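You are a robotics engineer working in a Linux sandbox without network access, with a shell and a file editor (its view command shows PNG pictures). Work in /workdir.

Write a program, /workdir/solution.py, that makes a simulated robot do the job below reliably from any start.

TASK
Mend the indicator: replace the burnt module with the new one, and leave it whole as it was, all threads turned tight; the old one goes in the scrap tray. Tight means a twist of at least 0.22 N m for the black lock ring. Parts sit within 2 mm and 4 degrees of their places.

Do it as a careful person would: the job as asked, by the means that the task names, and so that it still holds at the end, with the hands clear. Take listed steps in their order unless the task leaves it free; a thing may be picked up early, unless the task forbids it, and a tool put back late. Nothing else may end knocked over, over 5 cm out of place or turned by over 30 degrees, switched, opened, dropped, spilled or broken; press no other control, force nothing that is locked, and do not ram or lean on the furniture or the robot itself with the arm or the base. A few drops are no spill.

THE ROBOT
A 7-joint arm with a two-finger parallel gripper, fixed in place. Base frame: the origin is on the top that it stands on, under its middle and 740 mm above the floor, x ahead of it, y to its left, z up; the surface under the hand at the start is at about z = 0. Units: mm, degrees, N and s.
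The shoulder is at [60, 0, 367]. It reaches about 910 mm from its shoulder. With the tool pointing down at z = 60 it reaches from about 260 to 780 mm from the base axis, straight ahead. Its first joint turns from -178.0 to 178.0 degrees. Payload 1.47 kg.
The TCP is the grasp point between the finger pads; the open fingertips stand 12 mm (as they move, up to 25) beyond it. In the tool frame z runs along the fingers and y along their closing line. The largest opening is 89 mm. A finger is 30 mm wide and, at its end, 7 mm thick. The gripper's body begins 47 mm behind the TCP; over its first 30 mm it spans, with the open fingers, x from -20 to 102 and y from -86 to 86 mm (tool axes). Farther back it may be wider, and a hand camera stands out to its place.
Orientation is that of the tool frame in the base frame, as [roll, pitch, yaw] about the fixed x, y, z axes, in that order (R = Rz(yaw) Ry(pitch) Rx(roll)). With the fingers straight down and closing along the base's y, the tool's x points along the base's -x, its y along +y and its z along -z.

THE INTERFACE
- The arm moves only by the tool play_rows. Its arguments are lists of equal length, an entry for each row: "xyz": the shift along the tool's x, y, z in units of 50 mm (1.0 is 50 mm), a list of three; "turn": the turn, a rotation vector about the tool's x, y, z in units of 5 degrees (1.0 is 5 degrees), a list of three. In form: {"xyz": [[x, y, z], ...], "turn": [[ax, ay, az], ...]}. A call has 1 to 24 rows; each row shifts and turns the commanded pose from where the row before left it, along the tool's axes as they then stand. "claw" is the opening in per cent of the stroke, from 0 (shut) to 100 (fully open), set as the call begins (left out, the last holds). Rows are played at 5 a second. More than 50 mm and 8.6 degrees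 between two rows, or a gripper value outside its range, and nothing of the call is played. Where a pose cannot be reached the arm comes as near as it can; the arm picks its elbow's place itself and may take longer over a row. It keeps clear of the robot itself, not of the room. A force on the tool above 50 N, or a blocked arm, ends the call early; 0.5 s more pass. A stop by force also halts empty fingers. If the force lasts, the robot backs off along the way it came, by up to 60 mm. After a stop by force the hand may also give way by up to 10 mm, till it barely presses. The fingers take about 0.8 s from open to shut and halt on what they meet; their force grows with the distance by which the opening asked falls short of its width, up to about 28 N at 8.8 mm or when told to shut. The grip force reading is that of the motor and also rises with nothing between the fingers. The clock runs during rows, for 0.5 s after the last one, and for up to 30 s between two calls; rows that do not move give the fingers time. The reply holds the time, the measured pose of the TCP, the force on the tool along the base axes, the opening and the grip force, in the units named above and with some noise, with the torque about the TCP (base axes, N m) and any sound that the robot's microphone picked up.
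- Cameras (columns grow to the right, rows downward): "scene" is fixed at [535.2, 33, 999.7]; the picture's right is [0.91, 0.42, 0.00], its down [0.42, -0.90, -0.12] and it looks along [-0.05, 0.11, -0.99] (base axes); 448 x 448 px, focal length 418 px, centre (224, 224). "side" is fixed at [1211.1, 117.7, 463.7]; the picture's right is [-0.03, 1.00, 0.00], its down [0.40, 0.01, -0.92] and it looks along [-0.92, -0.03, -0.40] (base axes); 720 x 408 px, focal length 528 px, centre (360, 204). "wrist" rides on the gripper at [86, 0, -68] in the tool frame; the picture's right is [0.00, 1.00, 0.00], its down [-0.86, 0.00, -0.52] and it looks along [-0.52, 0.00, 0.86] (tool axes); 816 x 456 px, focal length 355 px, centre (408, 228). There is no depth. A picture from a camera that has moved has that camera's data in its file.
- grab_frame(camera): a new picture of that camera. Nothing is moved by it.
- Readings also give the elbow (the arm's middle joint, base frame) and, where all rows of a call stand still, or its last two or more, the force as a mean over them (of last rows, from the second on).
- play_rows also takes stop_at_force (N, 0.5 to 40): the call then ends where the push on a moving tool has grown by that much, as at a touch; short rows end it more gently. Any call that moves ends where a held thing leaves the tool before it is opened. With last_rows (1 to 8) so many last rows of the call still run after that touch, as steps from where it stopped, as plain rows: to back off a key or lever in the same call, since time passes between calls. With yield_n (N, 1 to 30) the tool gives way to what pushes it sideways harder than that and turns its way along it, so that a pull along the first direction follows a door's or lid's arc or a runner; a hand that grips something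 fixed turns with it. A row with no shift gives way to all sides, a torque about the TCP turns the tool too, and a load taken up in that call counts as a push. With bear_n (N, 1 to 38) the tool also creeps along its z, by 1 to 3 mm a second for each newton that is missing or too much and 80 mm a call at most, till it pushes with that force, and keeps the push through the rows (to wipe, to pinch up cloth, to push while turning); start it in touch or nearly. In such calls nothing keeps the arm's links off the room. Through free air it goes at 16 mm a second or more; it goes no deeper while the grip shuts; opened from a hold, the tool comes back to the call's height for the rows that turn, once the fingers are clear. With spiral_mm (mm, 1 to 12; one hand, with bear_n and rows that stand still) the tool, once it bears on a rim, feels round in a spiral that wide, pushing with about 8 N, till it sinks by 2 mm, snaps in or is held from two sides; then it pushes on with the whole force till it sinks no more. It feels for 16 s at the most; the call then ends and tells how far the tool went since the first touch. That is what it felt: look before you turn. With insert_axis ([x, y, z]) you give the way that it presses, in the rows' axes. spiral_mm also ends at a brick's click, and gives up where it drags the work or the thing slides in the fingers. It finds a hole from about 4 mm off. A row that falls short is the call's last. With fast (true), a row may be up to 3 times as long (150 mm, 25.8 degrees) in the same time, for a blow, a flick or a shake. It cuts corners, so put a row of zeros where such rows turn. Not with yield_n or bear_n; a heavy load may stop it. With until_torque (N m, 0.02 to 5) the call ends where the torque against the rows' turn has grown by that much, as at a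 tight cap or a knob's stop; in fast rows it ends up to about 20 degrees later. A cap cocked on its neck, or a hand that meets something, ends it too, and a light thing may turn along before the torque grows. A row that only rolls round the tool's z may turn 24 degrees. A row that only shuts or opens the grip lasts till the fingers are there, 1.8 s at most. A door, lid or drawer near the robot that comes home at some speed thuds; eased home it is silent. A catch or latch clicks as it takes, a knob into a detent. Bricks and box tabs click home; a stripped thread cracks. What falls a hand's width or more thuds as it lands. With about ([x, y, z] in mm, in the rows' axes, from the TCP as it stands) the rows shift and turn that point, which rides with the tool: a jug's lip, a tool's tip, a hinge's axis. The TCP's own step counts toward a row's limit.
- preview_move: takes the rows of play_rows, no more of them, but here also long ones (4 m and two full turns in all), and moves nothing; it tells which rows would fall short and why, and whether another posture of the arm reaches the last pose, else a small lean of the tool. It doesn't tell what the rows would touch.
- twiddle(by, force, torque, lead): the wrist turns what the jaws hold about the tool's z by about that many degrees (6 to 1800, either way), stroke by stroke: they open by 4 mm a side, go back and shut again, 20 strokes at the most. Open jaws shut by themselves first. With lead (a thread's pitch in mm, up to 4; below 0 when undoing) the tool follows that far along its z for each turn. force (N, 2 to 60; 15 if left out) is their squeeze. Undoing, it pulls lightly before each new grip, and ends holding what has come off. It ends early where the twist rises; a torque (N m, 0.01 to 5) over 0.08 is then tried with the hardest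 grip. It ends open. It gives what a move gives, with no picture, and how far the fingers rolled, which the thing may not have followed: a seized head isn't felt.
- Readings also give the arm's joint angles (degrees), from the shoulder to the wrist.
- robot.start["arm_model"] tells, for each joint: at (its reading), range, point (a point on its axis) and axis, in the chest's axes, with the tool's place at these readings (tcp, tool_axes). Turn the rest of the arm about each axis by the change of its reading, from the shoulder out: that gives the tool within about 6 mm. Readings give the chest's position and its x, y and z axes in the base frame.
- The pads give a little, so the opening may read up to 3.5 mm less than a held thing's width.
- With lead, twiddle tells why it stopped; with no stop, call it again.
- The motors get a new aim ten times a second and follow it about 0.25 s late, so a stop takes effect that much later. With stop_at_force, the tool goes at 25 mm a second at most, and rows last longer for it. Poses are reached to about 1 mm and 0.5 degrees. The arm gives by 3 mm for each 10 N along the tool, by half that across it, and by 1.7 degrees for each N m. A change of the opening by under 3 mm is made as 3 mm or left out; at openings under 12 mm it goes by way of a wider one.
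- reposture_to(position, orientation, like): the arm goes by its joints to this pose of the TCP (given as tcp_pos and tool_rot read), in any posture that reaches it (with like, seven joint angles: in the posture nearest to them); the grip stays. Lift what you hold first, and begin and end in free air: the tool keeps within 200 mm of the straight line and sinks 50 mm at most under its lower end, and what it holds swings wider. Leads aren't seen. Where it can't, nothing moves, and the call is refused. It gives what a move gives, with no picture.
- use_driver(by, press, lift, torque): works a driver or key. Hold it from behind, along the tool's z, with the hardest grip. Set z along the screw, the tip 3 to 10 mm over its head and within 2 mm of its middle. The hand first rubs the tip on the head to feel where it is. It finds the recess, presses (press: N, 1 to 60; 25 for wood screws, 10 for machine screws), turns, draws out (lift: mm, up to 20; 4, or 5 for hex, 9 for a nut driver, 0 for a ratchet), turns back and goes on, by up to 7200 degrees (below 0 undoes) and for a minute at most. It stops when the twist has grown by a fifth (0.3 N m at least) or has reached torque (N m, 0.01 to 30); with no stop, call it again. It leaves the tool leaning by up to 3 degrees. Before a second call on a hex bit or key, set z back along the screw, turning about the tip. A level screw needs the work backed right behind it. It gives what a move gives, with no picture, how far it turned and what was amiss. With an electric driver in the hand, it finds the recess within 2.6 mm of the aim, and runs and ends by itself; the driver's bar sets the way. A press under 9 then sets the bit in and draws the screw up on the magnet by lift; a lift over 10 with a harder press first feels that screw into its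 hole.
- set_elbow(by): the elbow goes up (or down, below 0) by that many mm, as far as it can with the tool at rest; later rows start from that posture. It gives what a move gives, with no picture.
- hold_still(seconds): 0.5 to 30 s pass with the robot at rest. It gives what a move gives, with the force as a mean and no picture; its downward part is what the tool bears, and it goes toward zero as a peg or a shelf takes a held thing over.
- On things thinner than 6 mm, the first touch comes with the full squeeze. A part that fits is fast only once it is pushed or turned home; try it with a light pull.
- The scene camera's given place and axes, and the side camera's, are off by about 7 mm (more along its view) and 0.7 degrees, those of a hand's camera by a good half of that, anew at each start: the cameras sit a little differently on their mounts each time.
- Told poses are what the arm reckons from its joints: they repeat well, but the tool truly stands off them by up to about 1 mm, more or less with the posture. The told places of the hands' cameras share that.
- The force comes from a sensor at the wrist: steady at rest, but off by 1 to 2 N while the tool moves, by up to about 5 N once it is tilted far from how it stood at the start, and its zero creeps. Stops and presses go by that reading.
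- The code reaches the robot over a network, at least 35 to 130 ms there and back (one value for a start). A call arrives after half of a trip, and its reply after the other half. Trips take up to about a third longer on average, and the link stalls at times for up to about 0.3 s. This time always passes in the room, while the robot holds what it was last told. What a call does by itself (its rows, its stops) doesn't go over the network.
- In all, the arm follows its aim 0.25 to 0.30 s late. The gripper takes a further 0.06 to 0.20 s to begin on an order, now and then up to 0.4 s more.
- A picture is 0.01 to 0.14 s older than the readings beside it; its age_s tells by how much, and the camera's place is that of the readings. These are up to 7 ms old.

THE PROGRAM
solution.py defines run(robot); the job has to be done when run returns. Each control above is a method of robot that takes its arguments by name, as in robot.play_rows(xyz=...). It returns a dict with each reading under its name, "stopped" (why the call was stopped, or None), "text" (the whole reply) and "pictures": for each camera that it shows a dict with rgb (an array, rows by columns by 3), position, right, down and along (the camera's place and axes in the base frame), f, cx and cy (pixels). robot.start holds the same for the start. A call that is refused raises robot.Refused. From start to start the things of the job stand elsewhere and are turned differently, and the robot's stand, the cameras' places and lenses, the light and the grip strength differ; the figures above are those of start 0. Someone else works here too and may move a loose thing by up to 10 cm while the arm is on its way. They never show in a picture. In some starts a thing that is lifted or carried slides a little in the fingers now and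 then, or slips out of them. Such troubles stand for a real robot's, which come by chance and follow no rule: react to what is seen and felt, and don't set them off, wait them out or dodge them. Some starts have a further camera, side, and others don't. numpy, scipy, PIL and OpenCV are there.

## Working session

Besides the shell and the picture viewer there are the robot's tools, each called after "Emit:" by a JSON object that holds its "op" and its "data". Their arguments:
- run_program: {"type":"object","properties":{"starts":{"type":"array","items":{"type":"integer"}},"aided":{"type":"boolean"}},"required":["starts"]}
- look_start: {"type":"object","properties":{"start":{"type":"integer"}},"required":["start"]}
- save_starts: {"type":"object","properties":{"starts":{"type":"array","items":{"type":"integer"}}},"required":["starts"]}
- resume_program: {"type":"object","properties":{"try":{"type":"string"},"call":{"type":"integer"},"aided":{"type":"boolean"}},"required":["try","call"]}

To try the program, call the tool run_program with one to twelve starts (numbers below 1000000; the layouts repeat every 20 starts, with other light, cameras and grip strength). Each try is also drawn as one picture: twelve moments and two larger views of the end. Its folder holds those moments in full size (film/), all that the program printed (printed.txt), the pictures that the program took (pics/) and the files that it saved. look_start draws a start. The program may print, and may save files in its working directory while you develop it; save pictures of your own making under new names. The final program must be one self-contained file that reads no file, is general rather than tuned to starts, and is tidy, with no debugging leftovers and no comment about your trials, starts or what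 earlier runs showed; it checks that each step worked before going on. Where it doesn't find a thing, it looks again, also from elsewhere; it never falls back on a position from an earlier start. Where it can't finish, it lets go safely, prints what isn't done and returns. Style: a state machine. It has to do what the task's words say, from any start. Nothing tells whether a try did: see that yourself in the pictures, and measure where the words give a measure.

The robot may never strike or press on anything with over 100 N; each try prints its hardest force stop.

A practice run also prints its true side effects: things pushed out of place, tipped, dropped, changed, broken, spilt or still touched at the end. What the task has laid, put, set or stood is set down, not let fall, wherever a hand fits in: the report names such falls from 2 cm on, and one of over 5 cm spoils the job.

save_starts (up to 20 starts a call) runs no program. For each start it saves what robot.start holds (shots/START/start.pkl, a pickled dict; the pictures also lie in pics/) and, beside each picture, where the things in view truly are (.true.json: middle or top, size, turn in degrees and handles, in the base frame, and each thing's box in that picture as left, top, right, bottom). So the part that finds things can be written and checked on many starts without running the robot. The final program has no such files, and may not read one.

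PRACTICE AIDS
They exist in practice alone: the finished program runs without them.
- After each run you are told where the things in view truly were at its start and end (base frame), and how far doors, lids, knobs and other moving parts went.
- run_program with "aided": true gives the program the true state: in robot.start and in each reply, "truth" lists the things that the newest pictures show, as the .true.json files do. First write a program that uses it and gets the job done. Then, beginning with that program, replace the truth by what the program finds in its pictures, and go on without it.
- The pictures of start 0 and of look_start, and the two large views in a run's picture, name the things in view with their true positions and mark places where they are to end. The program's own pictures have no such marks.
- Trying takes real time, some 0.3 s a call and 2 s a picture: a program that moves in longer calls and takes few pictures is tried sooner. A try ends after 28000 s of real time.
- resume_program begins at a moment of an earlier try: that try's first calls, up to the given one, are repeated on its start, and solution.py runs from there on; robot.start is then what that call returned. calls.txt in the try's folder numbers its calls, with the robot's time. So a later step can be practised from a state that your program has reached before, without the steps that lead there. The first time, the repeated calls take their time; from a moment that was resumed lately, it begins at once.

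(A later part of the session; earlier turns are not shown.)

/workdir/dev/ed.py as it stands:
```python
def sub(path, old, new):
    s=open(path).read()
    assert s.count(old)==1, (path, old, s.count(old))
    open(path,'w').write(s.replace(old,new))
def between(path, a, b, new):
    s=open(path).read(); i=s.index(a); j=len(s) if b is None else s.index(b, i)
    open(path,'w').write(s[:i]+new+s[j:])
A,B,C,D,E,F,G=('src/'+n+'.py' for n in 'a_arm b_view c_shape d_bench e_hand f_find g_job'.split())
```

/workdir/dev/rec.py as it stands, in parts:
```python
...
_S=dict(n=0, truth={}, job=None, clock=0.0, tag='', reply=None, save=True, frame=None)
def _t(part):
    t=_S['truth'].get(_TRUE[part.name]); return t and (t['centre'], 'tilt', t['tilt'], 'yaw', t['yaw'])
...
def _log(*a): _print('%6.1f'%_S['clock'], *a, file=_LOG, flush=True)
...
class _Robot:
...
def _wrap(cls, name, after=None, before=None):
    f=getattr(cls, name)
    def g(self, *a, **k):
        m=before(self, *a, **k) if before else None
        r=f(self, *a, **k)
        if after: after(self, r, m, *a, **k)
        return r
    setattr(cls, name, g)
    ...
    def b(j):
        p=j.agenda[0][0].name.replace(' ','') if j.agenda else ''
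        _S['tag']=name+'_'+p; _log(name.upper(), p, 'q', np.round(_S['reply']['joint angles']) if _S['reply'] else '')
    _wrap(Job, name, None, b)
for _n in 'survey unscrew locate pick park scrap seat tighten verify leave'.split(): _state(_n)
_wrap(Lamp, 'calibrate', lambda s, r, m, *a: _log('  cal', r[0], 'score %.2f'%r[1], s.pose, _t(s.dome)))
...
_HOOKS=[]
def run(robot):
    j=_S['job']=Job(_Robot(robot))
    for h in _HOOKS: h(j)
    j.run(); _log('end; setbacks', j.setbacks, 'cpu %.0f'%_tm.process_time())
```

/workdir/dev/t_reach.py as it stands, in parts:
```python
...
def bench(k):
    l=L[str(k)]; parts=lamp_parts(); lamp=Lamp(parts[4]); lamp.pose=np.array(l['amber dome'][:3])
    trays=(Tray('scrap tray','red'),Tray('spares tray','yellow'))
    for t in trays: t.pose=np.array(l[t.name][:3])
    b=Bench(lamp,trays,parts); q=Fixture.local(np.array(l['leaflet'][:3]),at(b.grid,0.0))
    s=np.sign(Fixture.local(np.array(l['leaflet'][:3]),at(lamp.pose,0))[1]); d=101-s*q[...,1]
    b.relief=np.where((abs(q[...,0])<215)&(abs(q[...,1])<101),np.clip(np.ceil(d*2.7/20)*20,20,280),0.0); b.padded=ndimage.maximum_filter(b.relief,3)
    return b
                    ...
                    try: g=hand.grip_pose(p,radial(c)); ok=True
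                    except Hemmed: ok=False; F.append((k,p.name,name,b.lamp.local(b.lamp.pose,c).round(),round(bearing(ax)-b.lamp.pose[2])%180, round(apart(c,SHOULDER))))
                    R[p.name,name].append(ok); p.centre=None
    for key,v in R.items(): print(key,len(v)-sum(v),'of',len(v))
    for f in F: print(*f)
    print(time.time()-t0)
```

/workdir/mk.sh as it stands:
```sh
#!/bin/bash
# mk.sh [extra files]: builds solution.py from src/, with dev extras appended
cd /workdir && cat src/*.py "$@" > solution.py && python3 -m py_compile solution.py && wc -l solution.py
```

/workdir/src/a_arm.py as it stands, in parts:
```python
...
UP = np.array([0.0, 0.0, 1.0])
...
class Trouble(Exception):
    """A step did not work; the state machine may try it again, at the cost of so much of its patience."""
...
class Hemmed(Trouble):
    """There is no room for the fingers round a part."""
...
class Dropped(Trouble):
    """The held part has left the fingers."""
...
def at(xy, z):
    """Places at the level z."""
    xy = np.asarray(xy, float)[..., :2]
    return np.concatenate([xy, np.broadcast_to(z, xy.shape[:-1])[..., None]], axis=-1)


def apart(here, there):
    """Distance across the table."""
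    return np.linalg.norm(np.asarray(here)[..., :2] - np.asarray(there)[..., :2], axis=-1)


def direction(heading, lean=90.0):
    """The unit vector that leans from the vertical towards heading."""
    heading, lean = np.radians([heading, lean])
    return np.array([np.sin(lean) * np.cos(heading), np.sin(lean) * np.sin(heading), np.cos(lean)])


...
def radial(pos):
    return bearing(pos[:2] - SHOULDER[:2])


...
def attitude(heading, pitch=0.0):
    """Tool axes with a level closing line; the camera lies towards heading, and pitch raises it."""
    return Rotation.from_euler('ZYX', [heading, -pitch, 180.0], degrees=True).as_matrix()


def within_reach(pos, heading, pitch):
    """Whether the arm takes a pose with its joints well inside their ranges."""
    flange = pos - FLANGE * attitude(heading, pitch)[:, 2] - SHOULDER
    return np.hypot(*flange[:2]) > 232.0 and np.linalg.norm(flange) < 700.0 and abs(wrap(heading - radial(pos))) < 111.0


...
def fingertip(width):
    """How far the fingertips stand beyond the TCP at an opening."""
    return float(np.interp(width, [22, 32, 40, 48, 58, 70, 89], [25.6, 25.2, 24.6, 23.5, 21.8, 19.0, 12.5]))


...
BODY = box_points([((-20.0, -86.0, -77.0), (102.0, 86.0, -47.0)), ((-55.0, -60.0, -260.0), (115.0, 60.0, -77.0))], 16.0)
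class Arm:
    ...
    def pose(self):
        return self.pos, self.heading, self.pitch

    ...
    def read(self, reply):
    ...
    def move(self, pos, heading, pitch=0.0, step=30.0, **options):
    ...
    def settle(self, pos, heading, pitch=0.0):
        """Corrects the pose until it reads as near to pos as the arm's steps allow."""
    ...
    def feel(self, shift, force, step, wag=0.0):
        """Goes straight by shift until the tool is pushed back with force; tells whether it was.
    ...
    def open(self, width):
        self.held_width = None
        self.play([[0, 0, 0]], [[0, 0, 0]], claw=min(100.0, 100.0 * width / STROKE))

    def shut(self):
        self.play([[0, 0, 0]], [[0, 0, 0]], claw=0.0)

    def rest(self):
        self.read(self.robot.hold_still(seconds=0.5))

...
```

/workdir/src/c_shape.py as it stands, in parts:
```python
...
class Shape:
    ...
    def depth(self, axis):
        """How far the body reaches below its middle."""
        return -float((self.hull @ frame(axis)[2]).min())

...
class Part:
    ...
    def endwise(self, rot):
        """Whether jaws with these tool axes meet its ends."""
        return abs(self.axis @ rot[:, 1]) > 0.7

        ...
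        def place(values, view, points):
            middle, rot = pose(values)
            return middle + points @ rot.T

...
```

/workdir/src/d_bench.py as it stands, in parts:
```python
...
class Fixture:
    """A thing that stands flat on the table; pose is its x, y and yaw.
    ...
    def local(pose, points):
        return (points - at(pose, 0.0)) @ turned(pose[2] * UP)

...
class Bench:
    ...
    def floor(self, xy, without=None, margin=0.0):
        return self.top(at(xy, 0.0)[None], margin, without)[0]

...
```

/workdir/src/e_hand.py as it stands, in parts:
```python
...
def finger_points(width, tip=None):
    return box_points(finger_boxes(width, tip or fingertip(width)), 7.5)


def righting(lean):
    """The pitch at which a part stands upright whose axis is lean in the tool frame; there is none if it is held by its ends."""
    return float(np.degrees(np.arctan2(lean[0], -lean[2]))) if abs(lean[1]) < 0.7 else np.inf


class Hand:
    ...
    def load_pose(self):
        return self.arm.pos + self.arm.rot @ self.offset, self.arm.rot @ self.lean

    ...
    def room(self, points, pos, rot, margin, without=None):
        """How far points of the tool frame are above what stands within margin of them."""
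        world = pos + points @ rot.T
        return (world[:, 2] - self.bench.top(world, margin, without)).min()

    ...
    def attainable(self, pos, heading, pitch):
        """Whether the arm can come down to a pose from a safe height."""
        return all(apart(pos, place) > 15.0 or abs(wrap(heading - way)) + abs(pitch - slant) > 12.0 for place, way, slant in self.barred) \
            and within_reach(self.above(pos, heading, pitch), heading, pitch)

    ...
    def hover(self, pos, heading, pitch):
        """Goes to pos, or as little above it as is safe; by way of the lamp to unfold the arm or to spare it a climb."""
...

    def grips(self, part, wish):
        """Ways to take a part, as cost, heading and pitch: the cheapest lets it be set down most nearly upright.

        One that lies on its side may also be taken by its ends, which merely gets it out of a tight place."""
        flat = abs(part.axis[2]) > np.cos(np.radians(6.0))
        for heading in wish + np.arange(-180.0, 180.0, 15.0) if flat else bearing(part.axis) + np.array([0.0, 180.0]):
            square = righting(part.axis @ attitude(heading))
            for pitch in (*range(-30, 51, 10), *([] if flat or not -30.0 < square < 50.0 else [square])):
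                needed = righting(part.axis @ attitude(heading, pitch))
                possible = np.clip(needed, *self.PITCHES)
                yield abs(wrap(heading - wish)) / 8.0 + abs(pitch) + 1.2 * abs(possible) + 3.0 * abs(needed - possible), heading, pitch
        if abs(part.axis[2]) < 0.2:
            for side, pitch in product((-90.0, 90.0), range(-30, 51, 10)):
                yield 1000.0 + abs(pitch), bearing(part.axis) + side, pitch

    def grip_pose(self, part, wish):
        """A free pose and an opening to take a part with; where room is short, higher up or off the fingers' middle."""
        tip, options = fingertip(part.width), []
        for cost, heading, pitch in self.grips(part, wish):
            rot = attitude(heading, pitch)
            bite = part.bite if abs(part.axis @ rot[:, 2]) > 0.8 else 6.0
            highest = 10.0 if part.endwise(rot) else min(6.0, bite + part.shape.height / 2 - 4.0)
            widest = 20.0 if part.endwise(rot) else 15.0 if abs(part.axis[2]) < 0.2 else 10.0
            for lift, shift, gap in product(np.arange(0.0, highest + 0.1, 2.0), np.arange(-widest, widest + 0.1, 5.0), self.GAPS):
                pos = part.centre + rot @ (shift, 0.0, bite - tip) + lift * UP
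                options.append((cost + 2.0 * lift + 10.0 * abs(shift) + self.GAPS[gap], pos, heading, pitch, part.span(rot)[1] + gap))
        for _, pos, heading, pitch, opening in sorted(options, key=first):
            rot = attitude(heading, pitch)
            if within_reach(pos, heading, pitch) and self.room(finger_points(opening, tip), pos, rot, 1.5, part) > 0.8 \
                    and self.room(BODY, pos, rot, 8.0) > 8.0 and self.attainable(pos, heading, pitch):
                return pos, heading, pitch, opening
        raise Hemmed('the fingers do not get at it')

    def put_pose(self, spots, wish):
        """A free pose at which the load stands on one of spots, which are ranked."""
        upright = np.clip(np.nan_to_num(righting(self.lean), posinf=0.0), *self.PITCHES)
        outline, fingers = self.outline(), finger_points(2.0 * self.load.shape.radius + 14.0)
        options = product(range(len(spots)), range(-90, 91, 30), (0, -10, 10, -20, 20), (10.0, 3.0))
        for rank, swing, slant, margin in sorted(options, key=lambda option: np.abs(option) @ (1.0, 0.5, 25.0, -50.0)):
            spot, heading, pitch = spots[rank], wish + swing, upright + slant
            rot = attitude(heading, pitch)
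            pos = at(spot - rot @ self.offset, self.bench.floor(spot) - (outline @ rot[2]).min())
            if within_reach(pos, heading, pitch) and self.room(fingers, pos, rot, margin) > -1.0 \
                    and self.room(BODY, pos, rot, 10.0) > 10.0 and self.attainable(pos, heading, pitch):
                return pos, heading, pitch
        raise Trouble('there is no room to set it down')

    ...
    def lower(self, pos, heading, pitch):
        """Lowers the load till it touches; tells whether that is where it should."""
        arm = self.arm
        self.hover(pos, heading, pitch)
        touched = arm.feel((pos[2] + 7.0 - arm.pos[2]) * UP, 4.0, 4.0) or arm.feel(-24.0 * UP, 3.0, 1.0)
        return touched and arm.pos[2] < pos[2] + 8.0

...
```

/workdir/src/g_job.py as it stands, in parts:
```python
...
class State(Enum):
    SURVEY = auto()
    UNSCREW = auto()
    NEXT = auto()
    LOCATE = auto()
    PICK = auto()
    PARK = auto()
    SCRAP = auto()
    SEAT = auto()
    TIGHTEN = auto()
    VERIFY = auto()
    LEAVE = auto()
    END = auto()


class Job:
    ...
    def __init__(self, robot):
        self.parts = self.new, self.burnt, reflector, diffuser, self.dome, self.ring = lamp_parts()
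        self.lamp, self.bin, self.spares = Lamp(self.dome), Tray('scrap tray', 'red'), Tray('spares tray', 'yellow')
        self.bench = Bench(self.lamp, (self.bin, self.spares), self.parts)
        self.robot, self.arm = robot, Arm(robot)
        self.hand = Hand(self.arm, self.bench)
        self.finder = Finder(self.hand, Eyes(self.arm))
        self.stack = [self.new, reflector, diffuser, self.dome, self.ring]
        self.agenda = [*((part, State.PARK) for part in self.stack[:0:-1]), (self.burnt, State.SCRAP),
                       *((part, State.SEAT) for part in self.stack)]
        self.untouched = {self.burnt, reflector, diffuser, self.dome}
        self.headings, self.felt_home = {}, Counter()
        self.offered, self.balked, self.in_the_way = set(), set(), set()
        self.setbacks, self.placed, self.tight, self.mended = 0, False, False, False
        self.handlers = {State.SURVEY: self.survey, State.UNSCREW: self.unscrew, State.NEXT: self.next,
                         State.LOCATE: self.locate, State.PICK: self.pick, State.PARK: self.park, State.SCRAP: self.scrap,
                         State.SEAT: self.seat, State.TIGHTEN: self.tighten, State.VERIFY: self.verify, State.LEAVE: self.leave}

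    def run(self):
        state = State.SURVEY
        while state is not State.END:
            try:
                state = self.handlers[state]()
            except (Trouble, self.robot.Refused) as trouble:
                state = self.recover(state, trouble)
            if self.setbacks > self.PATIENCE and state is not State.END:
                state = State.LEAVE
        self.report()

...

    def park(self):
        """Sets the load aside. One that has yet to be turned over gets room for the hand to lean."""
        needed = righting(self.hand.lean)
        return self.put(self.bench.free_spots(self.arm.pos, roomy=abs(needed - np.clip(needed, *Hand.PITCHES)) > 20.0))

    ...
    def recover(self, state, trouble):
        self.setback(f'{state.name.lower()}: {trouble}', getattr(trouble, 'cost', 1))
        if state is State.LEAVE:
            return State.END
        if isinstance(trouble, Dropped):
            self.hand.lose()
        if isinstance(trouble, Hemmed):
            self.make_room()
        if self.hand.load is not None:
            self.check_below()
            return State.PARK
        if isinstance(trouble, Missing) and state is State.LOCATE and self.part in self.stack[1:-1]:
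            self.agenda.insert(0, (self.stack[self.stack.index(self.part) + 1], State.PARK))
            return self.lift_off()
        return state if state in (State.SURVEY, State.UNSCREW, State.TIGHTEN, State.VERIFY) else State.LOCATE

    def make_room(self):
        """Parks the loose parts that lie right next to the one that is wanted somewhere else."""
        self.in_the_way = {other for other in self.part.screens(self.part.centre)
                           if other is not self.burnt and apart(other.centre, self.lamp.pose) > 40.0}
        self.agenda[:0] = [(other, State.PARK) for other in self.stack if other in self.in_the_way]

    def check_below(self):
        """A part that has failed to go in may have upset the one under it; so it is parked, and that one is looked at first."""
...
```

```bash
cd /workdir && python3 - <<'E'
exec(open('dev/ed.py').read())
sub(E,"""        for _, pos, heading, pitch, opening in sorted(options, key=first):
            rot = attitude(heading, pitch)
            if within_reach(pos, heading, pitch) and self.room(finger_points(opening, tip), pos, rot, 1.5, part) > 0.8 \\
                    and self.room(BODY, pos, rot, 8.0) > 8.0 and self.attainable(pos, heading, pitch):
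                return pos, heading, pitch, opening
        raise Hemmed('the fingers do not get at it')
""","""        for _, *pose, opening in sorted(options, key=first):
            if self.gets_at(part, finger_points(opening, tip), *pose):
                return *pose, opening
        raise Hemmed('the fingers do not get at it')

    def drag_pose(self, part):
        \"\"\"A free pose with the shut fingertips on top of a part, and a shift that draws it towards the open.\"\"\"
        hull, top = part.hull(part.centre, part.axis), part.centre + (part.shape.depth(-part.axis) + fingertip(0.0)) * UP

        def crowding(shift):
            struck = max((self.bench.top(hull + share * shift, -1.5, part) - hull[:, 2]).max() for share in (0.25, 0.5, 0.75, 1.0))
            return 10.0 * max(struck, 0.0) + self.bench.top(hull + shift, 14.0, part).mean()

        shifts = sorted((28.0 * direction(way) for way in range(0, 360, 15)), key=crowding)[:3]
        for aside, shift, swing in product((0.0, -5.0, 5.0, -10.0, 10.0), shifts, sorted(range(-90, 91, 15), key=abs)):
            heading = radial(top) + swing
            pos = top + aside * direction(heading)
            if all(self.gets_at(part, finger_points(0.0), pos + share * shift, heading, 0.0) for share in (0.0, 0.5, 1.0)):
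                return pos, heading, shift
        raise Hemmed('not even the fingertips get at it')
""")
sub(E,"""    def grips(self, part, wish):
""","""    def gets_at(self, part, fingers, pos, heading, pitch):
        \"\"\"Whether the hand can take a pose at which these points of its fingers meet nothing but the part.\"\"\"
        rot = attitude(heading, pitch)
        return within_reach(pos, heading, pitch) and self.room(fingers, pos, rot, 1.5, part) > 0.8 \\
            and self.room(BODY, pos, rot, 8.0) > 8.0 and self.attainable(pos, heading, pitch)

    def grips(self, part, wish):
""")
sub(G,"    PICK = auto()\n","    PICK = auto()\n    DRAG = auto()\n")
between(G,"        self.handlers = {","\n    def run(self)","""        self.handlers = {State.SURVEY: self.survey, State.UNSCREW: self.unscrew, State.NEXT: self.next, State.LOCATE: self.locate,
                         State.PICK: self.pick, State.DRAG: self.drag, State.PARK: self.park, State.SCRAP: self.scrap,
                         State.SEAT: self.seat, State.TIGHTEN: self.tighten, State.VERIFY: self.verify, State.LEAVE: self.leave}
""")
sub(G,"""    def park(self):
""","""    def drag(self):
        \"\"\"Draws a part that the fingers can't get round out of its corner, pressing lightly on it.\"\"\"
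        arm, part = self.arm, self.part
        pos, heading, shift = self.hand.drag_pose(part)
        arm.shut()
        if not self.hand.lower(pos, heading, 0.0):
            raise Trouble('the fingertips land on something else')
        arm.move(arm.pos - 2.0 * UP, heading)
        arm.feel(shift, 15.0, 3.0)
        part.centre = part.centre + at(arm.pos - pos, 0.0)
        return State.LOCATE

    def park(self):
""")
sub(G,"""        if isinstance(trouble, Hemmed):
            self.make_room()
""","""        if isinstance(trouble, Hemmed) and state is State.PICK and not self.make_room():
            return State.DRAG
""")
sub(G,"""        \"\"\"Parks the loose parts that lie right next to the one that is wanted somewhere else.\"\"\"
""","""        \"\"\"Has the loose parts right next to the one that is wanted parked somewhere else; tells whether there are any.\"\"\"
""")
sub(G,"""        self.agenda[:0] = [(other, State.PARK) for other in self.stack if other in self.in_the_way]
""","""        self.agenda[:0] = [(other, State.PARK) for other in self.stack if other in self.in_the_way]
        return bool(self.in_the_way)
""")
sub(E,"""\"\"\"Lowers the load till it touches;""","""\"\"\"Lowers the hand till it or its load touches;""")
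sub('dev/rec.py',"locate pick park","locate pick drag park")
s=open('dev/t_reach.py').read()
s=s.replace("except Hemmed: ok=False; F.append((k,","""except Hemmed:
                        try: g=hand.drag_pose(p); p.centre=c+g[2]; p.centre[2]+=b.floor(p.centre,p)-b.floor(c,p); g='drag %s'%Fixture.local(np.array([0,0,b.lamp.pose[2]]),g[2]).round(); hand.grip_pose(p,radial(c))
                        except Hemmed as e: g=str(e)
                        ok=False; F.append((g,k,""")
open('dev/t_reach.py','w').write(s)
E
./mk.sh; (timeout 560 python3 dev/t_reach.py 0 > /tmp/r0.txt 2>&1 &); timeout 560 python3 dev/t_reach.py 1 > /tmp/r1.txt 2>&1; sleep 15; grep -hv "^(" /tmp/r0.txt /tmp/r1.txt
```

```text
1625 solution.py
not even the fingertips get at it 0 burnt module down [188.  59.  11.] 0 203
drag [-28.  -0.   0.] 2 new module up [-185.  -19.   11.] 0 575
drag [ -7. -27.   0.] 8 new module down [-82.  23.   7.] 0 474
not even the fingertips get at it 12 new module up [-197.  226.    7.] 45 509
drag [14. 24.  0.] 16 new module lie [-215.   27.   15.] 177 705
94.48200273513794
drag [-20.  20.   0.] 1 burnt module down [148. 117.   7.] 0 549
the fingers do not get at it 3 new module up [-36.  22.  19.] 0 528
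drag [27.  7.  0.] 7 burnt module up [184.  61.  11.] 0 263
not even the fingertips get at it 17 new module lie [ -2. 172.  11.] 138 374
not even the fingertips get at it 17 burnt module down [251. 104.  11.] 0 122
not even the fingertips get at it 19 burnt module lie [259.  71.  15.] 71 154
90.58629822731018
```

```bash
cd /workdir && cat > dev/x_drag.py <<'E'

def _hook(j):
    f=j.handlers[State.SEAT]; todo=['gap','corner','nook','corner lying','gap']; force=[]
    rng=np.random.default_rng(int(_tm.time()))
    def g():
        arm, hand, part=j.arm, j.hand, j.part
        if not todo:
            _log('TEST OVER'); j.agenda=[]; return State.END
        if np.isinf(righting(hand.lean)): return f()
        kind=todo.pop(0); j.setbacks=0; pitch=0.0
        if kind=='gap':
            line=np.linspace(at(j.lamp.pose,0),at(j.spares.pose,0),200); xy=line[j.bench.top(line,0.0,part)<=0].mean(axis=0)
        elif kind=='nook':
            xy=j.lamp.place(j.lamp.pose,np.array([rng.choice([-38,38]),-23,0.]))
        else:
            xy=min((j.spares.place(j.spares.pose,np.array([a*39.5,b*34.5,0])) for a in (-1,1) for b in (-1,1)),key=lambda p: -j.lamp.local(j.lamp.pose,p)[1]*-1+abs(j.lamp.local(j.lamp.pose,p)[0]))
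            if 'lying' in kind: pitch=45.0
        heading=radial(xy)
        hand.hover(xy-at(attitude(heading,pitch)@hand.offset,0), heading, pitch)
        arm.settle(at(xy-attitude(heading,pitch)@hand.offset,arm.pos[2]), heading, pitch)
        arm.feel((8-hand.load_pose()[0][2])*UP, 3.0, 2.0); arm.move(arm.pos+2*UP,heading,pitch)
        c=hand.load_pose()[0]; arm.open(28); arm.rest(); arm.rest()
        j.robot.grab_frame(camera='wrist')
        _log('DROP', kind, 'from', c, '->', _t(part)); force.append(1)
        raise Dropped('provoked')
    j.handlers[State.SEAT]=g
    gp=j.hand.grip_pose
    def q(part,wish):
        if force:
            force.pop(); raise Hemmed('forced')
        return gp(part,wish)
    j.hand.grip_pose=q
_HOOKS.append(_hook)
_wrap(Hand,'grip_pose',lambda s,r,m,part,w:_log('  grip',part.name,r,'ends' if part.endwise(attitude(r[1],r[2])) else ''))
_wrap(Hand,'drag_pose',lambda s,r,m,part:_log('  drag',part.centre,r,'tray',_S['truth'].get('spares tray',{}).get('centre')))
E
./mk.sh dev/rec.py dev/x_drag.py
```

```text
1737 solution.py
```

Emit:
{"op": "run_program", "data": {"starts": [208,204], "aided": true}}

```text
start 208: the program ran to its end; ended at 691 s after 410 calls; force stops 0; side effects: rw module is still touched; picture: runs/044_start208/film.png
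truly, at the start (base frame, mm): new module middle [594.0, 9.0, 11.0], turned 150.0 degrees; amber dome middle [450.0, 70.0, 65.0], turned 180.0 degrees; black lock ring middle [450.0, 70.0, 43.0], turned 180.0 degrees; scrap top [230.0, -20.0, 4.0], turned 180.0 degrees; spares tray middle [594.0, 9.0, 10.0], turned 150.0 degrees; leaflet middle [475.0, -248.0, 133.0], turned -172.0 degrees; scrap tray middle [230.0, -20.0, 10.0], turned 180.0 degrees
truly, at the end (base frame, mm): new module middle [532.0, 35.0, 7.0], turned -50.0 degrees; reflector cup middle [361.0, 281.0, 12.0], turned -148.0 degrees; white diffuser middle [407.0, -56.0, 8.0], turned 178.0 degrees; amber dome middle [571.0, 190.0, 21.0], turned 162.0 degrees; black lock ring middle [451.0, 200.0, 8.0], turned -2.0 degrees; burnt module middle [251.0, -20.0, 11.0], turned 162.0 degrees; scrap top [230.0, -20.0, 4.0], turned 180.0 degrees; spares tray middle [593.0, 9.0, 10.0], turned 150.0 degrees; leaflet middle [475.0, -248.0, 133.0], turned -172.0 degrees; scrap tray middle [230.0, -20.0, 10.0], turned 180.0 degrees
336 seat: provoked
348 pick: forced
413 seat: provoked
430 pick: forced
487 seat: provoked
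498 pick: forced
562 seat: provoked
583 pick: forced
636 seat: provoked
647 pick: forced
690 not done: the lock ring is not seen to be home and tight

start 204: the program ran to its end; ended at 1022 s after 558 calls; force stops 0; side effects: rw module is still touched; picture: runs/044_start204/film.png
truly, at the start (base frame, mm): new module middle [657.0, -25.0, 11.0], turned -156.0 degrees; amber dome middle [500.0, 20.0, 65.0], turned 180.0 degrees; black lock ring middle [500.0, 20.0, 43.0], turned 180.0 degrees; scrap top [280.0, -70.0, 4.0], turned 180.0 degrees; leaflet middle [405.0, -247.0, 133.0], turned 179.0 degrees; scrap tray middle [280.0, -70.0, 10.0], turned 180.0 degrees; spares tray middle [657.0, -25.0, 10.0], turned -156.0 degrees
truly, at the end (base frame, mm): new module middle [578.0, -4.0, 11.0], turned 93.0 degrees; reflector cup middle [559.0, 250.0, 12.0], turned 167.0 degrees; white diffuser middle [400.0, 210.0, 8.0], turned 167.0 degrees; amber dome middle [619.0, 140.0, 21.0], turned 167.0 degrees; black lock ring middle [500.0, 149.0, 8.0], turned -4.0 degrees; scrap top [280.0, -70.0, 4.0], turned 180.0 degrees; spares tray middle [663.0, -25.0, 10.0], turned -157.0 degrees; leaflet middle [405.0, -247.0, 133.0], turned 179.0 degrees; scrap tray middle [280.0, -70.0, 10.0], turned 180.0 degrees
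342 seat: provoked
471 pick: forced
551 seat: provoked
564 pick: forced
617 seat: provoked
628 pick: forced
718 seat: provoked
747 pick: forced
799 seat: provoked
811 pick: forced
1022 not done: the lock ring is not seen to be home and tight
```

```bash
cd /workdir && ./mk.sh && for s in 208 204; do echo == $s; sed -n '/DROP/,$p' runs/044_start$s/log.txt | grep "DROP\|study\|drag\|feel.*p -\?0\.[0-9] \[.*\] $\|grip" | sed 's/np.float64//g; s/array//g; s/new module//; s/raw .* tilt \([0-9.]*\) ->/tilt \1/' | cut -c1-170; done
```

```text
1625 solution.py
== 208
 335.9 DROP gap from [531.12  36.    22.7 ] -> ([532.0, 36.0, 7.0], 'tilt', 0, 'yaw', 148.0)
 347.6   study  like 0.71/0.72 n4 tilt 1.7 [531.07  36.27   6.68] #31 T ([532.0, 36.0, 7.0], 'tilt', 0, 'yaw', 148.0)
 347.6   drag [531.06  36.32   7.  ] (([531.06,  36.32,  39.6 ]), 49.40846666399198, ([ 7.25, 27.05,  0.  ])) tray [594.0, 9.0, 10.0]
 355.9   feel -34.1 False [531.1  36.7  47.1] p -0.1 [-0.3, -0.4, -0.3] 
 358.7   feel -24.0 True [530.7  36.7  38.2] p -0.1 [-0.1, -0.2, -0.1] 
 361.2   feel 0.0 True [532.5  42.6  38.1] p -0.0 [-0.2, 1.5, 2.8] 
 374.2   study  like 0.32/0.71 n4 tilt 0.5 [531.41  36.62   6.69] #33 T ([532.0, 36.0, 7.0], 'tilt', 0, 'yaw', 148.0)
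 374.2   grip  (([530.53,  37.08,  37.54]), (-25.5539361114595), -20, (36.2)) 
 412.6 DROP corner from [541.19  -0.65  18.84] -> ([544.0, -1.0, 11.0], 'tilt', 0, 'yaw', 165.0)
 430.5   study  like 0.88/0.88 n4 tilt 0.0 [543.25  -0.04  10.8 ] #36 T ([544.0, -1.0, 11.0], 'tilt', 0, 'yaw', 165.0)
 430.5   drag [543.27  -0.04  11.  ] (([548.1 ,  -1.34,  43.6 ]), -15.005147838195576, ([28.,  0.,  0.])) tray [593.0, 9.0, 10.0]
 436.6   feel -30.0 False [548.4  -1.3  51.4] p -0.2 [0.1, -0.3, -0.2] 
 439.5   feel -24.0 True [548.9  -1.2  42. ] p -0.2 [0.1, -0.5, 0.0] 
 443.3   feel 0.0 False [575.7  -1.5  42.1] p 0.2 [-1.2, -0.1, 4.9] 
 461.3   study  like 0.86/0.86 n4 tilt 0.0 [570.23  -0.36  10.91] #38 T ([571.0, -1.0, 11.0], 'tilt', 0, 'yaw', 165.0)
 461.3   grip  (([570.23,  -0.37,  35.6 ]), (44.9587140940508), 0, (36.2)) 
 468.7   feel -43.0 False [570.4  -0.7  37.2] p -0.1 [0.1, -0.2, -0.1] 
 487.0 DROP nook from [487.37  47.49  45.  ] -> ([487.0, 33.0, 19.0], 'tilt', 0, 'yaw', 121.0)
 498.5   study  like 0.06/0.84 n4 tilt 1.4 [486.66  33.82  18.63] #41 T ([487.0, 33.0, 19.0], 'tilt', 0, 'yaw', 121.0)
 498.5   drag [486.66  33.82  18.63] (([486.66,  33.82,  51.5 ]), 4.531922841369185, ([ -7.25, -27.05,   0.  ])) tray [593.0, 9.0, 10.0]
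 503.6   feel -22.8 False [486.1  33.7  59.2] p 0.2 [0.1, -0.3, 0.2] 
 506.5   feel -24.0 True [486.8  33.5  50.2] p 0.2 [0.1, -0.2, 0.5] 
 510.3   feel 0.0 False [478.8   7.2  47.8] p -0.1 [0.3, 0.0, -0.2] 
 522.0   study  like 0.24/0.89 n57 tilt 50.6 [480.5   17.09  11.64] #43 T ([481.0, 16.0, 12.0], 'tilt', 54, 'yaw', 138.0)
 522.0   grip  (([480.95,   8.69,  34.76]), (93.04945496214984), 20, (36.2)) 
 562.3 DROP corner lying from [541.1   -0.36  32.88] -> ([585.0, 20.0, 11.0], 'tilt', 0, 'yaw', -88.0)
 583.1   study  like 0.00/0.90 n45 tilt 0.0 [584.35  20.29  10.71] #46 T ([585.0, 20.0, 11.0], 'tilt', 0, 'yaw', -88.0)
 583.1   drag [584.35  20.29  11.  ] (([584.35,  20.29,  43.6 ]), 2.216310733375432, ([28.,  0.,  0.])) tray [593.0, 9.0, 10.0]
 590.4   feel -30.9 False [584.6  20.8  49.5] p 0.3 [0.1, -0.7, -0.7] 
 593.0   feel -24.0 True [584.7  21.   42.3] p 0.3 [-0.2, -0.6, 0.2] 
 596.9   feel 0.0 False [613.3  20.9  42.2] p -0.1 [-1.3, -0.4, 3.3] 
 608.9   study  like 0.89/0.89 n4 tilt 0.0 [612.98  20.33  10.96] #48 T ([613.0, 20.0, 11.0], 'tilt', 0, 'yaw', -88.0)
 608.9   grip  (([612.98,  20.33,  35.6 ]), (-27.89454225857943), 0, (36.2)) 
 615.4   feel -42.8 False [613.7  20.2  37.4] p -0.2 [0.1, 0.0, -0.6] 
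 635.8 DROP gap from [530.9   35.24  21.1 ] -> ([531.0, 35.0, 7.0], 'tilt', 0, 'yaw', -50.0)
 647.3   study  like 0.68/0.69 n4 tilt 3.0 [530.98  35.64   7.23] #51 T ([531.0, 35.0, 7.0], 'tilt', 0, 'yaw', -50.0)
 647.3   drag [531.09  35.62   7.  ] (([531.09,  35.62,  39.6 ]), 64.32345924735215, ([ 7.25, 27.05,  0.  ])) tray [593.0, 9.0, 10.0]
 655.8   feel -34.4 False [531.   35.2  47.2] p -0.3 [0.2, -0.3, 0.2] 
 658.9   feel -24.0 True [530.9  35.5  38.3] p -0.2 [0.1, -0.2, -0.1] 
 662.6   feel 0.0 False [538.8  63.3  37.7] p 0.2 [1.5, 0.8, 3.9] 
 675.9   study  like 0.03/0.68 n4 tilt 2.7 [531.28  35.39   6.77] #53 T ([531.0, 35.0, 7.0], 'tilt', 0, 'yaw', -51.0)
 675.9   grip  (([530.33,  35.91,  37.54]), (-25.693952985292423), -20, (36.2)) 
== 204
 341.7 DROP gap from [579.92  -2.64  28.9 ] -> ([578.0, -3.0, 20.0], 'tilt', 56, 'yaw', -131.0)
 353.1   study  like 0.12/0.44 n57 tilt 107.8 [579.4   -2.07  17.81] #31 T ([578.0, -3.0, 20.0], 'tilt', 56, 'yaw', -131.0)
 369.2   study  like 0.37/0.50 n57 tilt 57.0 [576.68  -5.43  15.55] #33 T ([578.0, -3.0, 20.0], 'tilt', 56, 'yaw', -131.0)
 393.8   study  like 0.15/0.58 n57 tilt 56.7 [576.77  -5.25  15.88] #36 T ([578.0, -3.0, 20.0], 'tilt', 56, 'yaw', -131.0)
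 408.5   study  like 0.40/0.48 n57 tilt 59.3 [577.16  -2.73  15.31] #38 T ([578.0, -3.0, 20.0], 'tilt', 56, 'yaw', -131.0)
 470.8   study  like 0.18/0.76 n57 tilt 57.5 [578.03  -2.76  19.51] #47 T ([578.0, -3.0, 20.0], 'tilt', 56, 'yaw', -131.0)
 470.8   drag [578.03  -2.76  19.51] (([578.03,  -2.76,  58.23]), -0.30534932000267223, ([14.  , 24.25,  0.  ])) tray [657.0, -25.0, 10.0]
 479.6   feel -15.7 False [578.2  -2.7  64.6] p 0.1 [0.7, 0.1, 0.0] 
 482.6   feel -24.0 True [578.4  -2.2  56.7] p 0.1 [0.6, 0.1, 1.0] 
 486.4   feel 0.0 False [592.1  20.9  53.9] p -0.3 [0.7, 0.1, 0.1] 
 502.1   study  like 0.01/0.75 n45 tilt 56.3 [579.59  -0.53  18.08] #49 T ([580.0, 0.0, 18.0], 'tilt', 56, 'yaw', -122.0)
 502.1   grip  (([567.9 ,   3.28,  43.38]), (341.9284700190381), 30, (36.2)) 
 551.3 DROP corner from [636.87 -72.05  18.82] -> ([641.0, -71.0, 11.0], 'tilt', 0, 'yaw', -127.0)
 564.1   study  like 0.79/0.88 n4 tilt 1.5 [640.5  -71.41  10.98] #52 T ([641.0, -71.0, 11.0], 'tilt', 0, 'yaw', -127.0)
 564.1   drag [640.64 -71.31  11.  ] (([645.24, -69.36,  43.6 ]), 22.998093041654666, ([14.  , 24.25,  0.  ])) tray [660.0, -26.0, 10.0]
 570.0   feel -30.5 False [645.6 -69.2  50.4] p -0.0 [0.8, 0.0, 0.2] 
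 573.1   feel -24.0 True [645.7 -69.5  42.2] p -0.0 [0.9, 0.2, 0.7] 
 576.9   feel 0.0 False [660.2 -46.1  42.4] p 0.1 [0.1, -1.1, 3.5] 
 593.6   study  like 0.80/0.80 n4 tilt 0.0 [655.25 -47.8   10.54] #54 T ([655.0, -48.0, 11.0], 'tilt', 0, 'yaw', -127.0)
 593.6   grip  (([655.25, -47.8 ,  35.6 ]), (-49.590944813777476), 0, (36.2)) 
 600.5   feel -42.9 False [655.5 -47.6  37.3] p -0.0 [0.7, 0.1, 0.3] 
 616.8 DROP nook from [537.99  -3.04  36.4 ] -> ([536.0, -11.0, 19.0], 'tilt', 0, 'yaw', -82.0)
 628.4   study  like 0.08/0.87 n4 tilt 1.6 [536.28 -10.67  18.59] #57 T ([536.0, -11.0, 19.0], 'tilt', 0, 'yaw', -82.0)
 628.4   drag [536.28 -10.67  18.59] (([536.28, -10.67,  51.51]), 13.716434810241466, ([ -7.25, -27.05,   0.  ])) tray [660.0, -26.0, 10.0]
 633.8   feel -22.8 False [536.2 -10.4  58.2] p 0.1 [0.7, 0.0, 0.2] 
 636.5   feel -24.0 True [536.  -10.6  50. ] p 0.1 [1.0, 0.1, 0.6] 
 640.2   feel 0.0 False [529.3 -37.6  49.1] p -0.0 [0.9, -0.7, 2.4] 
 659.3   study  like 0.40/0.90 n57 tilt 49.3 [528.46 -33.65  12.01] #59 T ([529.0, -34.0, 12.0], 'tilt', 51, 'yaw', -78.0)
 659.3   grip  (([528.66, -37.05,  37.31]), (93.46843622498214), 10, (36.2)) 
 717.7 DROP corner lying from [636.98 -72.06  32.03] -> ([640.0, -51.0, 11.0], 'tilt', 0, 'yaw', 48.0)
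 747.2   study  like 0.02/0.85 n4 tilt 0.0 [640.16 -50.23  11.45] #62 T ([640.0, -51.0, 11.0], 'tilt', 0, 'yaw', 48.0)
 747.2   drag [640.17 -50.23  11.  ] (([640.17, -50.23,  43.6 ]), -4.9478227548696, ([27.05,  7.25,  0.  ])) tray [660.0, -26.0, 10.0]
 752.9   feel -29.5 False [640.7 -51.4  50.9] p -0.0 [0.6, -0.1, 0.0] 
 756.0   feel -24.0 True [641.4 -51.   42.4] p -0.0 [0.9, 0.0, 0.4] 
 759.8   feel 0.0 False [667.4 -43.3  42.4] p -0.0 [-0.8, 0.0, 4.1] 
 770.6   study  like 0.80/0.80 n4 tilt 0.0 [665.85 -42.71  10.24] #64 T ([666.0, -43.0, 11.0], 'tilt', 0, 'yaw', 49.0)
 770.6   grip  (([665.85, -42.71,  35.6 ]), (-49.0323233486552), 0, (36.2)) 
 777.7   feel -42.6 False [665.8 -43.2  37. ] p -0.0 [0.8, 0.0, -0.1] 
 799.3 DROP gap from [579.3   -2.51  29.1 ] -> ([581.0, -4.0, 18.0], 'tilt', 62, 'yaw', 106.0)
 810.7   study  like 0.30/0.75 n57 tilt 60.9 [580.84  -3.81  18.53] #67 T ([581.0, -4.0, 18.0], 'tilt', 62, 'yaw', 106.0)
 810.7   drag [580.84  -3.81  18.53] (([580.84,  -3.81,  57.17]), -0.4192913953452759, ([14.  , 24.25,  0.  ])) tray [660.0, -26.0, 10.0]
 823.1   feel -16.0 False [580.9  -3.4  64.7] p -0.1 [1.0, 0.2, -0.1] 
 826.3   feel -24.0 True [581.2  -3.1  54.8] p -0.1 [0.4, 0.1, 0.7] 
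 830.0   feel 0.0 False [595.5  20.   53.2] p -0.1 [0.7, 0.1, -0.1] 
 841.4   study  like 0.00/0.64 n45 tilt 87.5 [577.35  -3.1   10.63] #69 T ([578.0, -3.0, 11.0], 'tilt', 90, 'yaw', 93.0)
 851.8   study  like 0.62/0.62 n57 tilt 85.5 [577.08  -2.81  11.  ] #71 T ([578.0, -3.0, 11.0], 'tilt', 90, 'yaw', 93.0)
 867.9   study  like 0.24/0.27 n57 tilt 126.2 [514.82  18.24  54.87] #73 T ([578.0, -3.0, 11.0], 'tilt', 90, 'yaw', 93.0)
 891.1   study  like 0.03/0.35 n57 tilt 0.4 [518.05  -1.75  73.4 ] #76 T ([578.0, -3.0, 11.0], 'tilt', 90, 'yaw', 93.0)
 912.2   study  like 0.04/0.36 n57 tilt 106.1 [525.62  18.02  59.87] #79 T ([578.0, -3.0, 11.0], 'tilt', 90, 'yaw', 93.0)
 967.7   study  like 0.07/0.35 n57 tilt 8.6 [523.85  18.99  59.54] #87 T ([578.0, -3.0, 11.0], 'tilt', 90, 'yaw', 93.0)
1001.7   grip  (([575.95,  -2.9 ,  38.97]), (4.780848170075757), 30, (36.2)) 
```

```bash
cd /workdir && python3 - <<'E'
exec(open('dev/ed.py').read())
between(E,"    def drag_pose(self, part):","    def put_pose(",'''    def shove_pose(self, part):
        """How the shut fingers can take a part towards the open: standing behind it or, failing that, pressing on its top.

        Gives where they touch down and their heading, then by how much they rise and the shift."""
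        hull = part.hull(part.centre, part.axis)

        def crowding(way):
            struck = max((self.bench.top(hull + far * direction(way), -1.5, part) - hull[:, 2]).max() for far in (7, 14, 21, 28))
            return 10.0 * max(struck, 0.0) + self.bench.top(hull + 28.0 * direction(way), 14.0, part).mean()

        ways, back = sorted(range(0, 360, 15), key=crowding)[:4], apart(hull, part.centre).max() + 18.0
        options = [(at(part.centre - back * direction(way), hull[:, 2].min()), way + swing, 3.0, 36.0 * direction(way))
                   for way, swing in product(ways, (0, 180, 90, -90))]
        options += [(at(part.centre + aside * direction(heading), hull[:, 2].max()), heading, -2.0, 28.0 * direction(way))
                    for aside, way, heading in product((0.0, -5.0, 5.0, -10.0, 10.0), ways, range(0, 360, 15))]
        for tip, heading, rise, shift in options:
            pos = tip + fingertip(0.0) * UP
            if all(self.gets_at(part, finger_points(0.0), pos + max(rise, 0.0) * UP + share * shift, heading, 0.0) for share in (0, 0.5, 1)):
                return pos, heading, rise, shift
        raise Hemmed('not even the shut fingers get at it')

''')
between(G,"    def drag(self):","    def park(self):",'''    def shove(self):
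        """Slides a part that the fingers can't get round out of its corner."""
        arm, part = self.arm, self.part
        pos, heading, rise, shift = self.hand.shove_pose(part)
        arm.shut()
        if not self.hand.lower(pos, heading, 0.0):
            raise Trouble('the fingertips land on something else')
        arm.move(arm.pos + rise * UP, heading)
        arm.feel(shift, 10.0, 3.0)
        part.centre = part.centre + at(arm.pos - pos, 0.0)
        return State.LOCATE

''')
s=open(G).read().replace('State.DRAG: self.drag','State.SHOVE: self.shove').replace('DRAG','SHOVE'); open(G,'w').write(s)
sub('dev/rec.py',"pick drag park","pick shove park")
s=open('dev/t_reach.py').read().replace('drag_pose','shove_pose').replace('g[2]','g[3]').replace("g='drag %s'%","g=('push %s' if g[2]>0 else 'drag %s')%"); open('dev/t_reach.py','w').write(s)
s=open('dev/x_drag.py').read().replace('drag_pose','shove_pose').replace("['gap','corner','nook','corner lying','gap']","['gap','corner','gap','nook','gap']").replace(".mean(axis=0)",".mean(axis=0)+rng.uniform(0,16)*direction(j.lamp.pose[2]-90)"); open('dev/x_drag.py','w').write(s)
E
./mk.sh dev/rec.py dev/x_drag.py; (timeout 560 python3 dev/t_reach.py 0 > /tmp/r0.txt 2>&1 &); timeout 560 python3 dev/t_reach.py 1 > /tmp/r1.txt 2>&1; sleep 15; grep -hv "^(" /tmp/r0.txt /tmp/r1.txt
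```

```text
1742 solution.py
not even the shut fingers get at it 0 burnt module down [188.  59.  11.] 0 203
drag [-28.  -0.   0.] 2 new module up [-185.  -19.   11.] 0 575
drag [ -7. -27.   0.] 8 new module down [-82.  23.   7.] 0 474
drag [-0. 28.  0.] 12 new module up [-197.  226.    7.] 45 509
drag [14. 24.  0.] 16 new module lie [-215.   27.   15.] 177 705
89.02342438697815
drag [-20.  20.   0.] 1 burnt module down [148. 117.   7.] 0 549
the fingers do not get at it 3 new module up [-36.  22.  19.] 0 528
drag [27.  7.  0.] 7 burnt module up [184.  61.  11.] 0 263
not even the shut fingers get at it 17 new module lie [ -2. 172.  11.] 138 374
not even the shut fingers get at it 17 burnt module down [251. 104.  11.] 0 122
not even the shut fingers get at it 19 burnt module lie [259.  71.  15.] 71 154
85.34588122367859
```

Emit:
{"op": "run_program", "data": {"starts": [208,210], "aided": true}}

```text
start 208: the program ran to its end; ended at 984 s after 521 calls; force stops 0; side effects: none; picture: runs/045_start208/film.png
truly, at the start (base frame, mm): new module middle [594.0, 9.0, 11.0], turned 150.0 degrees; amber dome middle [450.0, 70.0, 65.0], turned 180.0 degrees; black lock ring middle [450.0, 70.0, 43.0], turned 180.0 degrees; scrap top [230.0, -20.0, 4.0], turned 180.0 degrees; spares tray middle [594.0, 9.0, 10.0], turned 150.0 degrees; leaflet middle [475.0, -248.0, 133.0], turned -172.0 degrees; scrap tray middle [230.0, -20.0, 10.0], turned 180.0 degrees
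truly, at the end (base frame, mm): 
352 seat: provoked
364 pick: forced
424 seat: provoked
445 pick: forced
503 seat: provoked
675 pick: forced
710 pick: the fingers do not get at it
745 pick: the fingers do not get at it
780 pick: the fingers do not get at it
818 pick: the fingers do not get at it
857 pick: the fingers do not get at it
895 pick: the fingers do not get at it
932 pick: the fingers do not get at it
969 pick: the fingers do not get at it
984 not done: seat the new module
984 not done: seat the reflector
984 not done: seat the diffuser
984 not done: seat the dome
984 not done: seat the lock ring
984 not done: the lock ring is not seen to be home and tight

start 210: the program ran to its end; ended at 701 s after 427 calls; force stops 0; side effects: rw module is still touched; picture: runs/045_start210/film.png
truly, at the start (base frame, mm): new module middle [652.0, -40.0, 11.0], turned 169.0 degrees; amber dome middle [500.0, 20.0, 65.0], turned 180.0 degrees; black lock ring middle [500.0, 20.0, 43.0], turned 180.0 degrees; scrap top [280.0, -70.0, 4.0], turned 180.0 degrees; leaflet middle [579.0, -278.0, 133.0], turned 178.0 degrees; scrap tray middle [280.0, -70.0, 10.0], turned 180.0 degrees; spares tray middle [652.0, -40.0, 10.0], turned 169.0 degrees
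truly, at the end (base frame, mm): new module middle [581.0, -34.0, 11.0], turned 104.0 degrees; reflector cup middle [501.0, -79.0, 12.0], turned -165.0 degrees; white diffuser middle [399.0, 210.0, 8.0], turned 165.0 degrees; amber dome middle [619.0, 140.0, 21.0], turned 165.0 degrees; black lock ring middle [500.0, 151.0, 8.0], turned -4.0 degrees; burnt module middle [301.0, -72.0, 11.0], turned -171.0 degrees; scrap top [280.0, -70.0, 4.0], turned 180.0 degrees; spares tray middle [653.0, -40.0, 10.0], turned 169.0 degrees; leaflet middle [579.0, -278.0, 133.0], turned 178.0 degrees; scrap tray middle [280.0, -70.0, 10.0], turned 180.0 degrees
343 seat: provoked
354 pick: forced
411 seat: provoked
430 pick: forced
492 seat: provoked
503 pick: forced
564 seat: provoked
575 pick: forced
632 seat: provoked
643 pick: forced
700 not done: the lock ring is not seen to be home and tight
```

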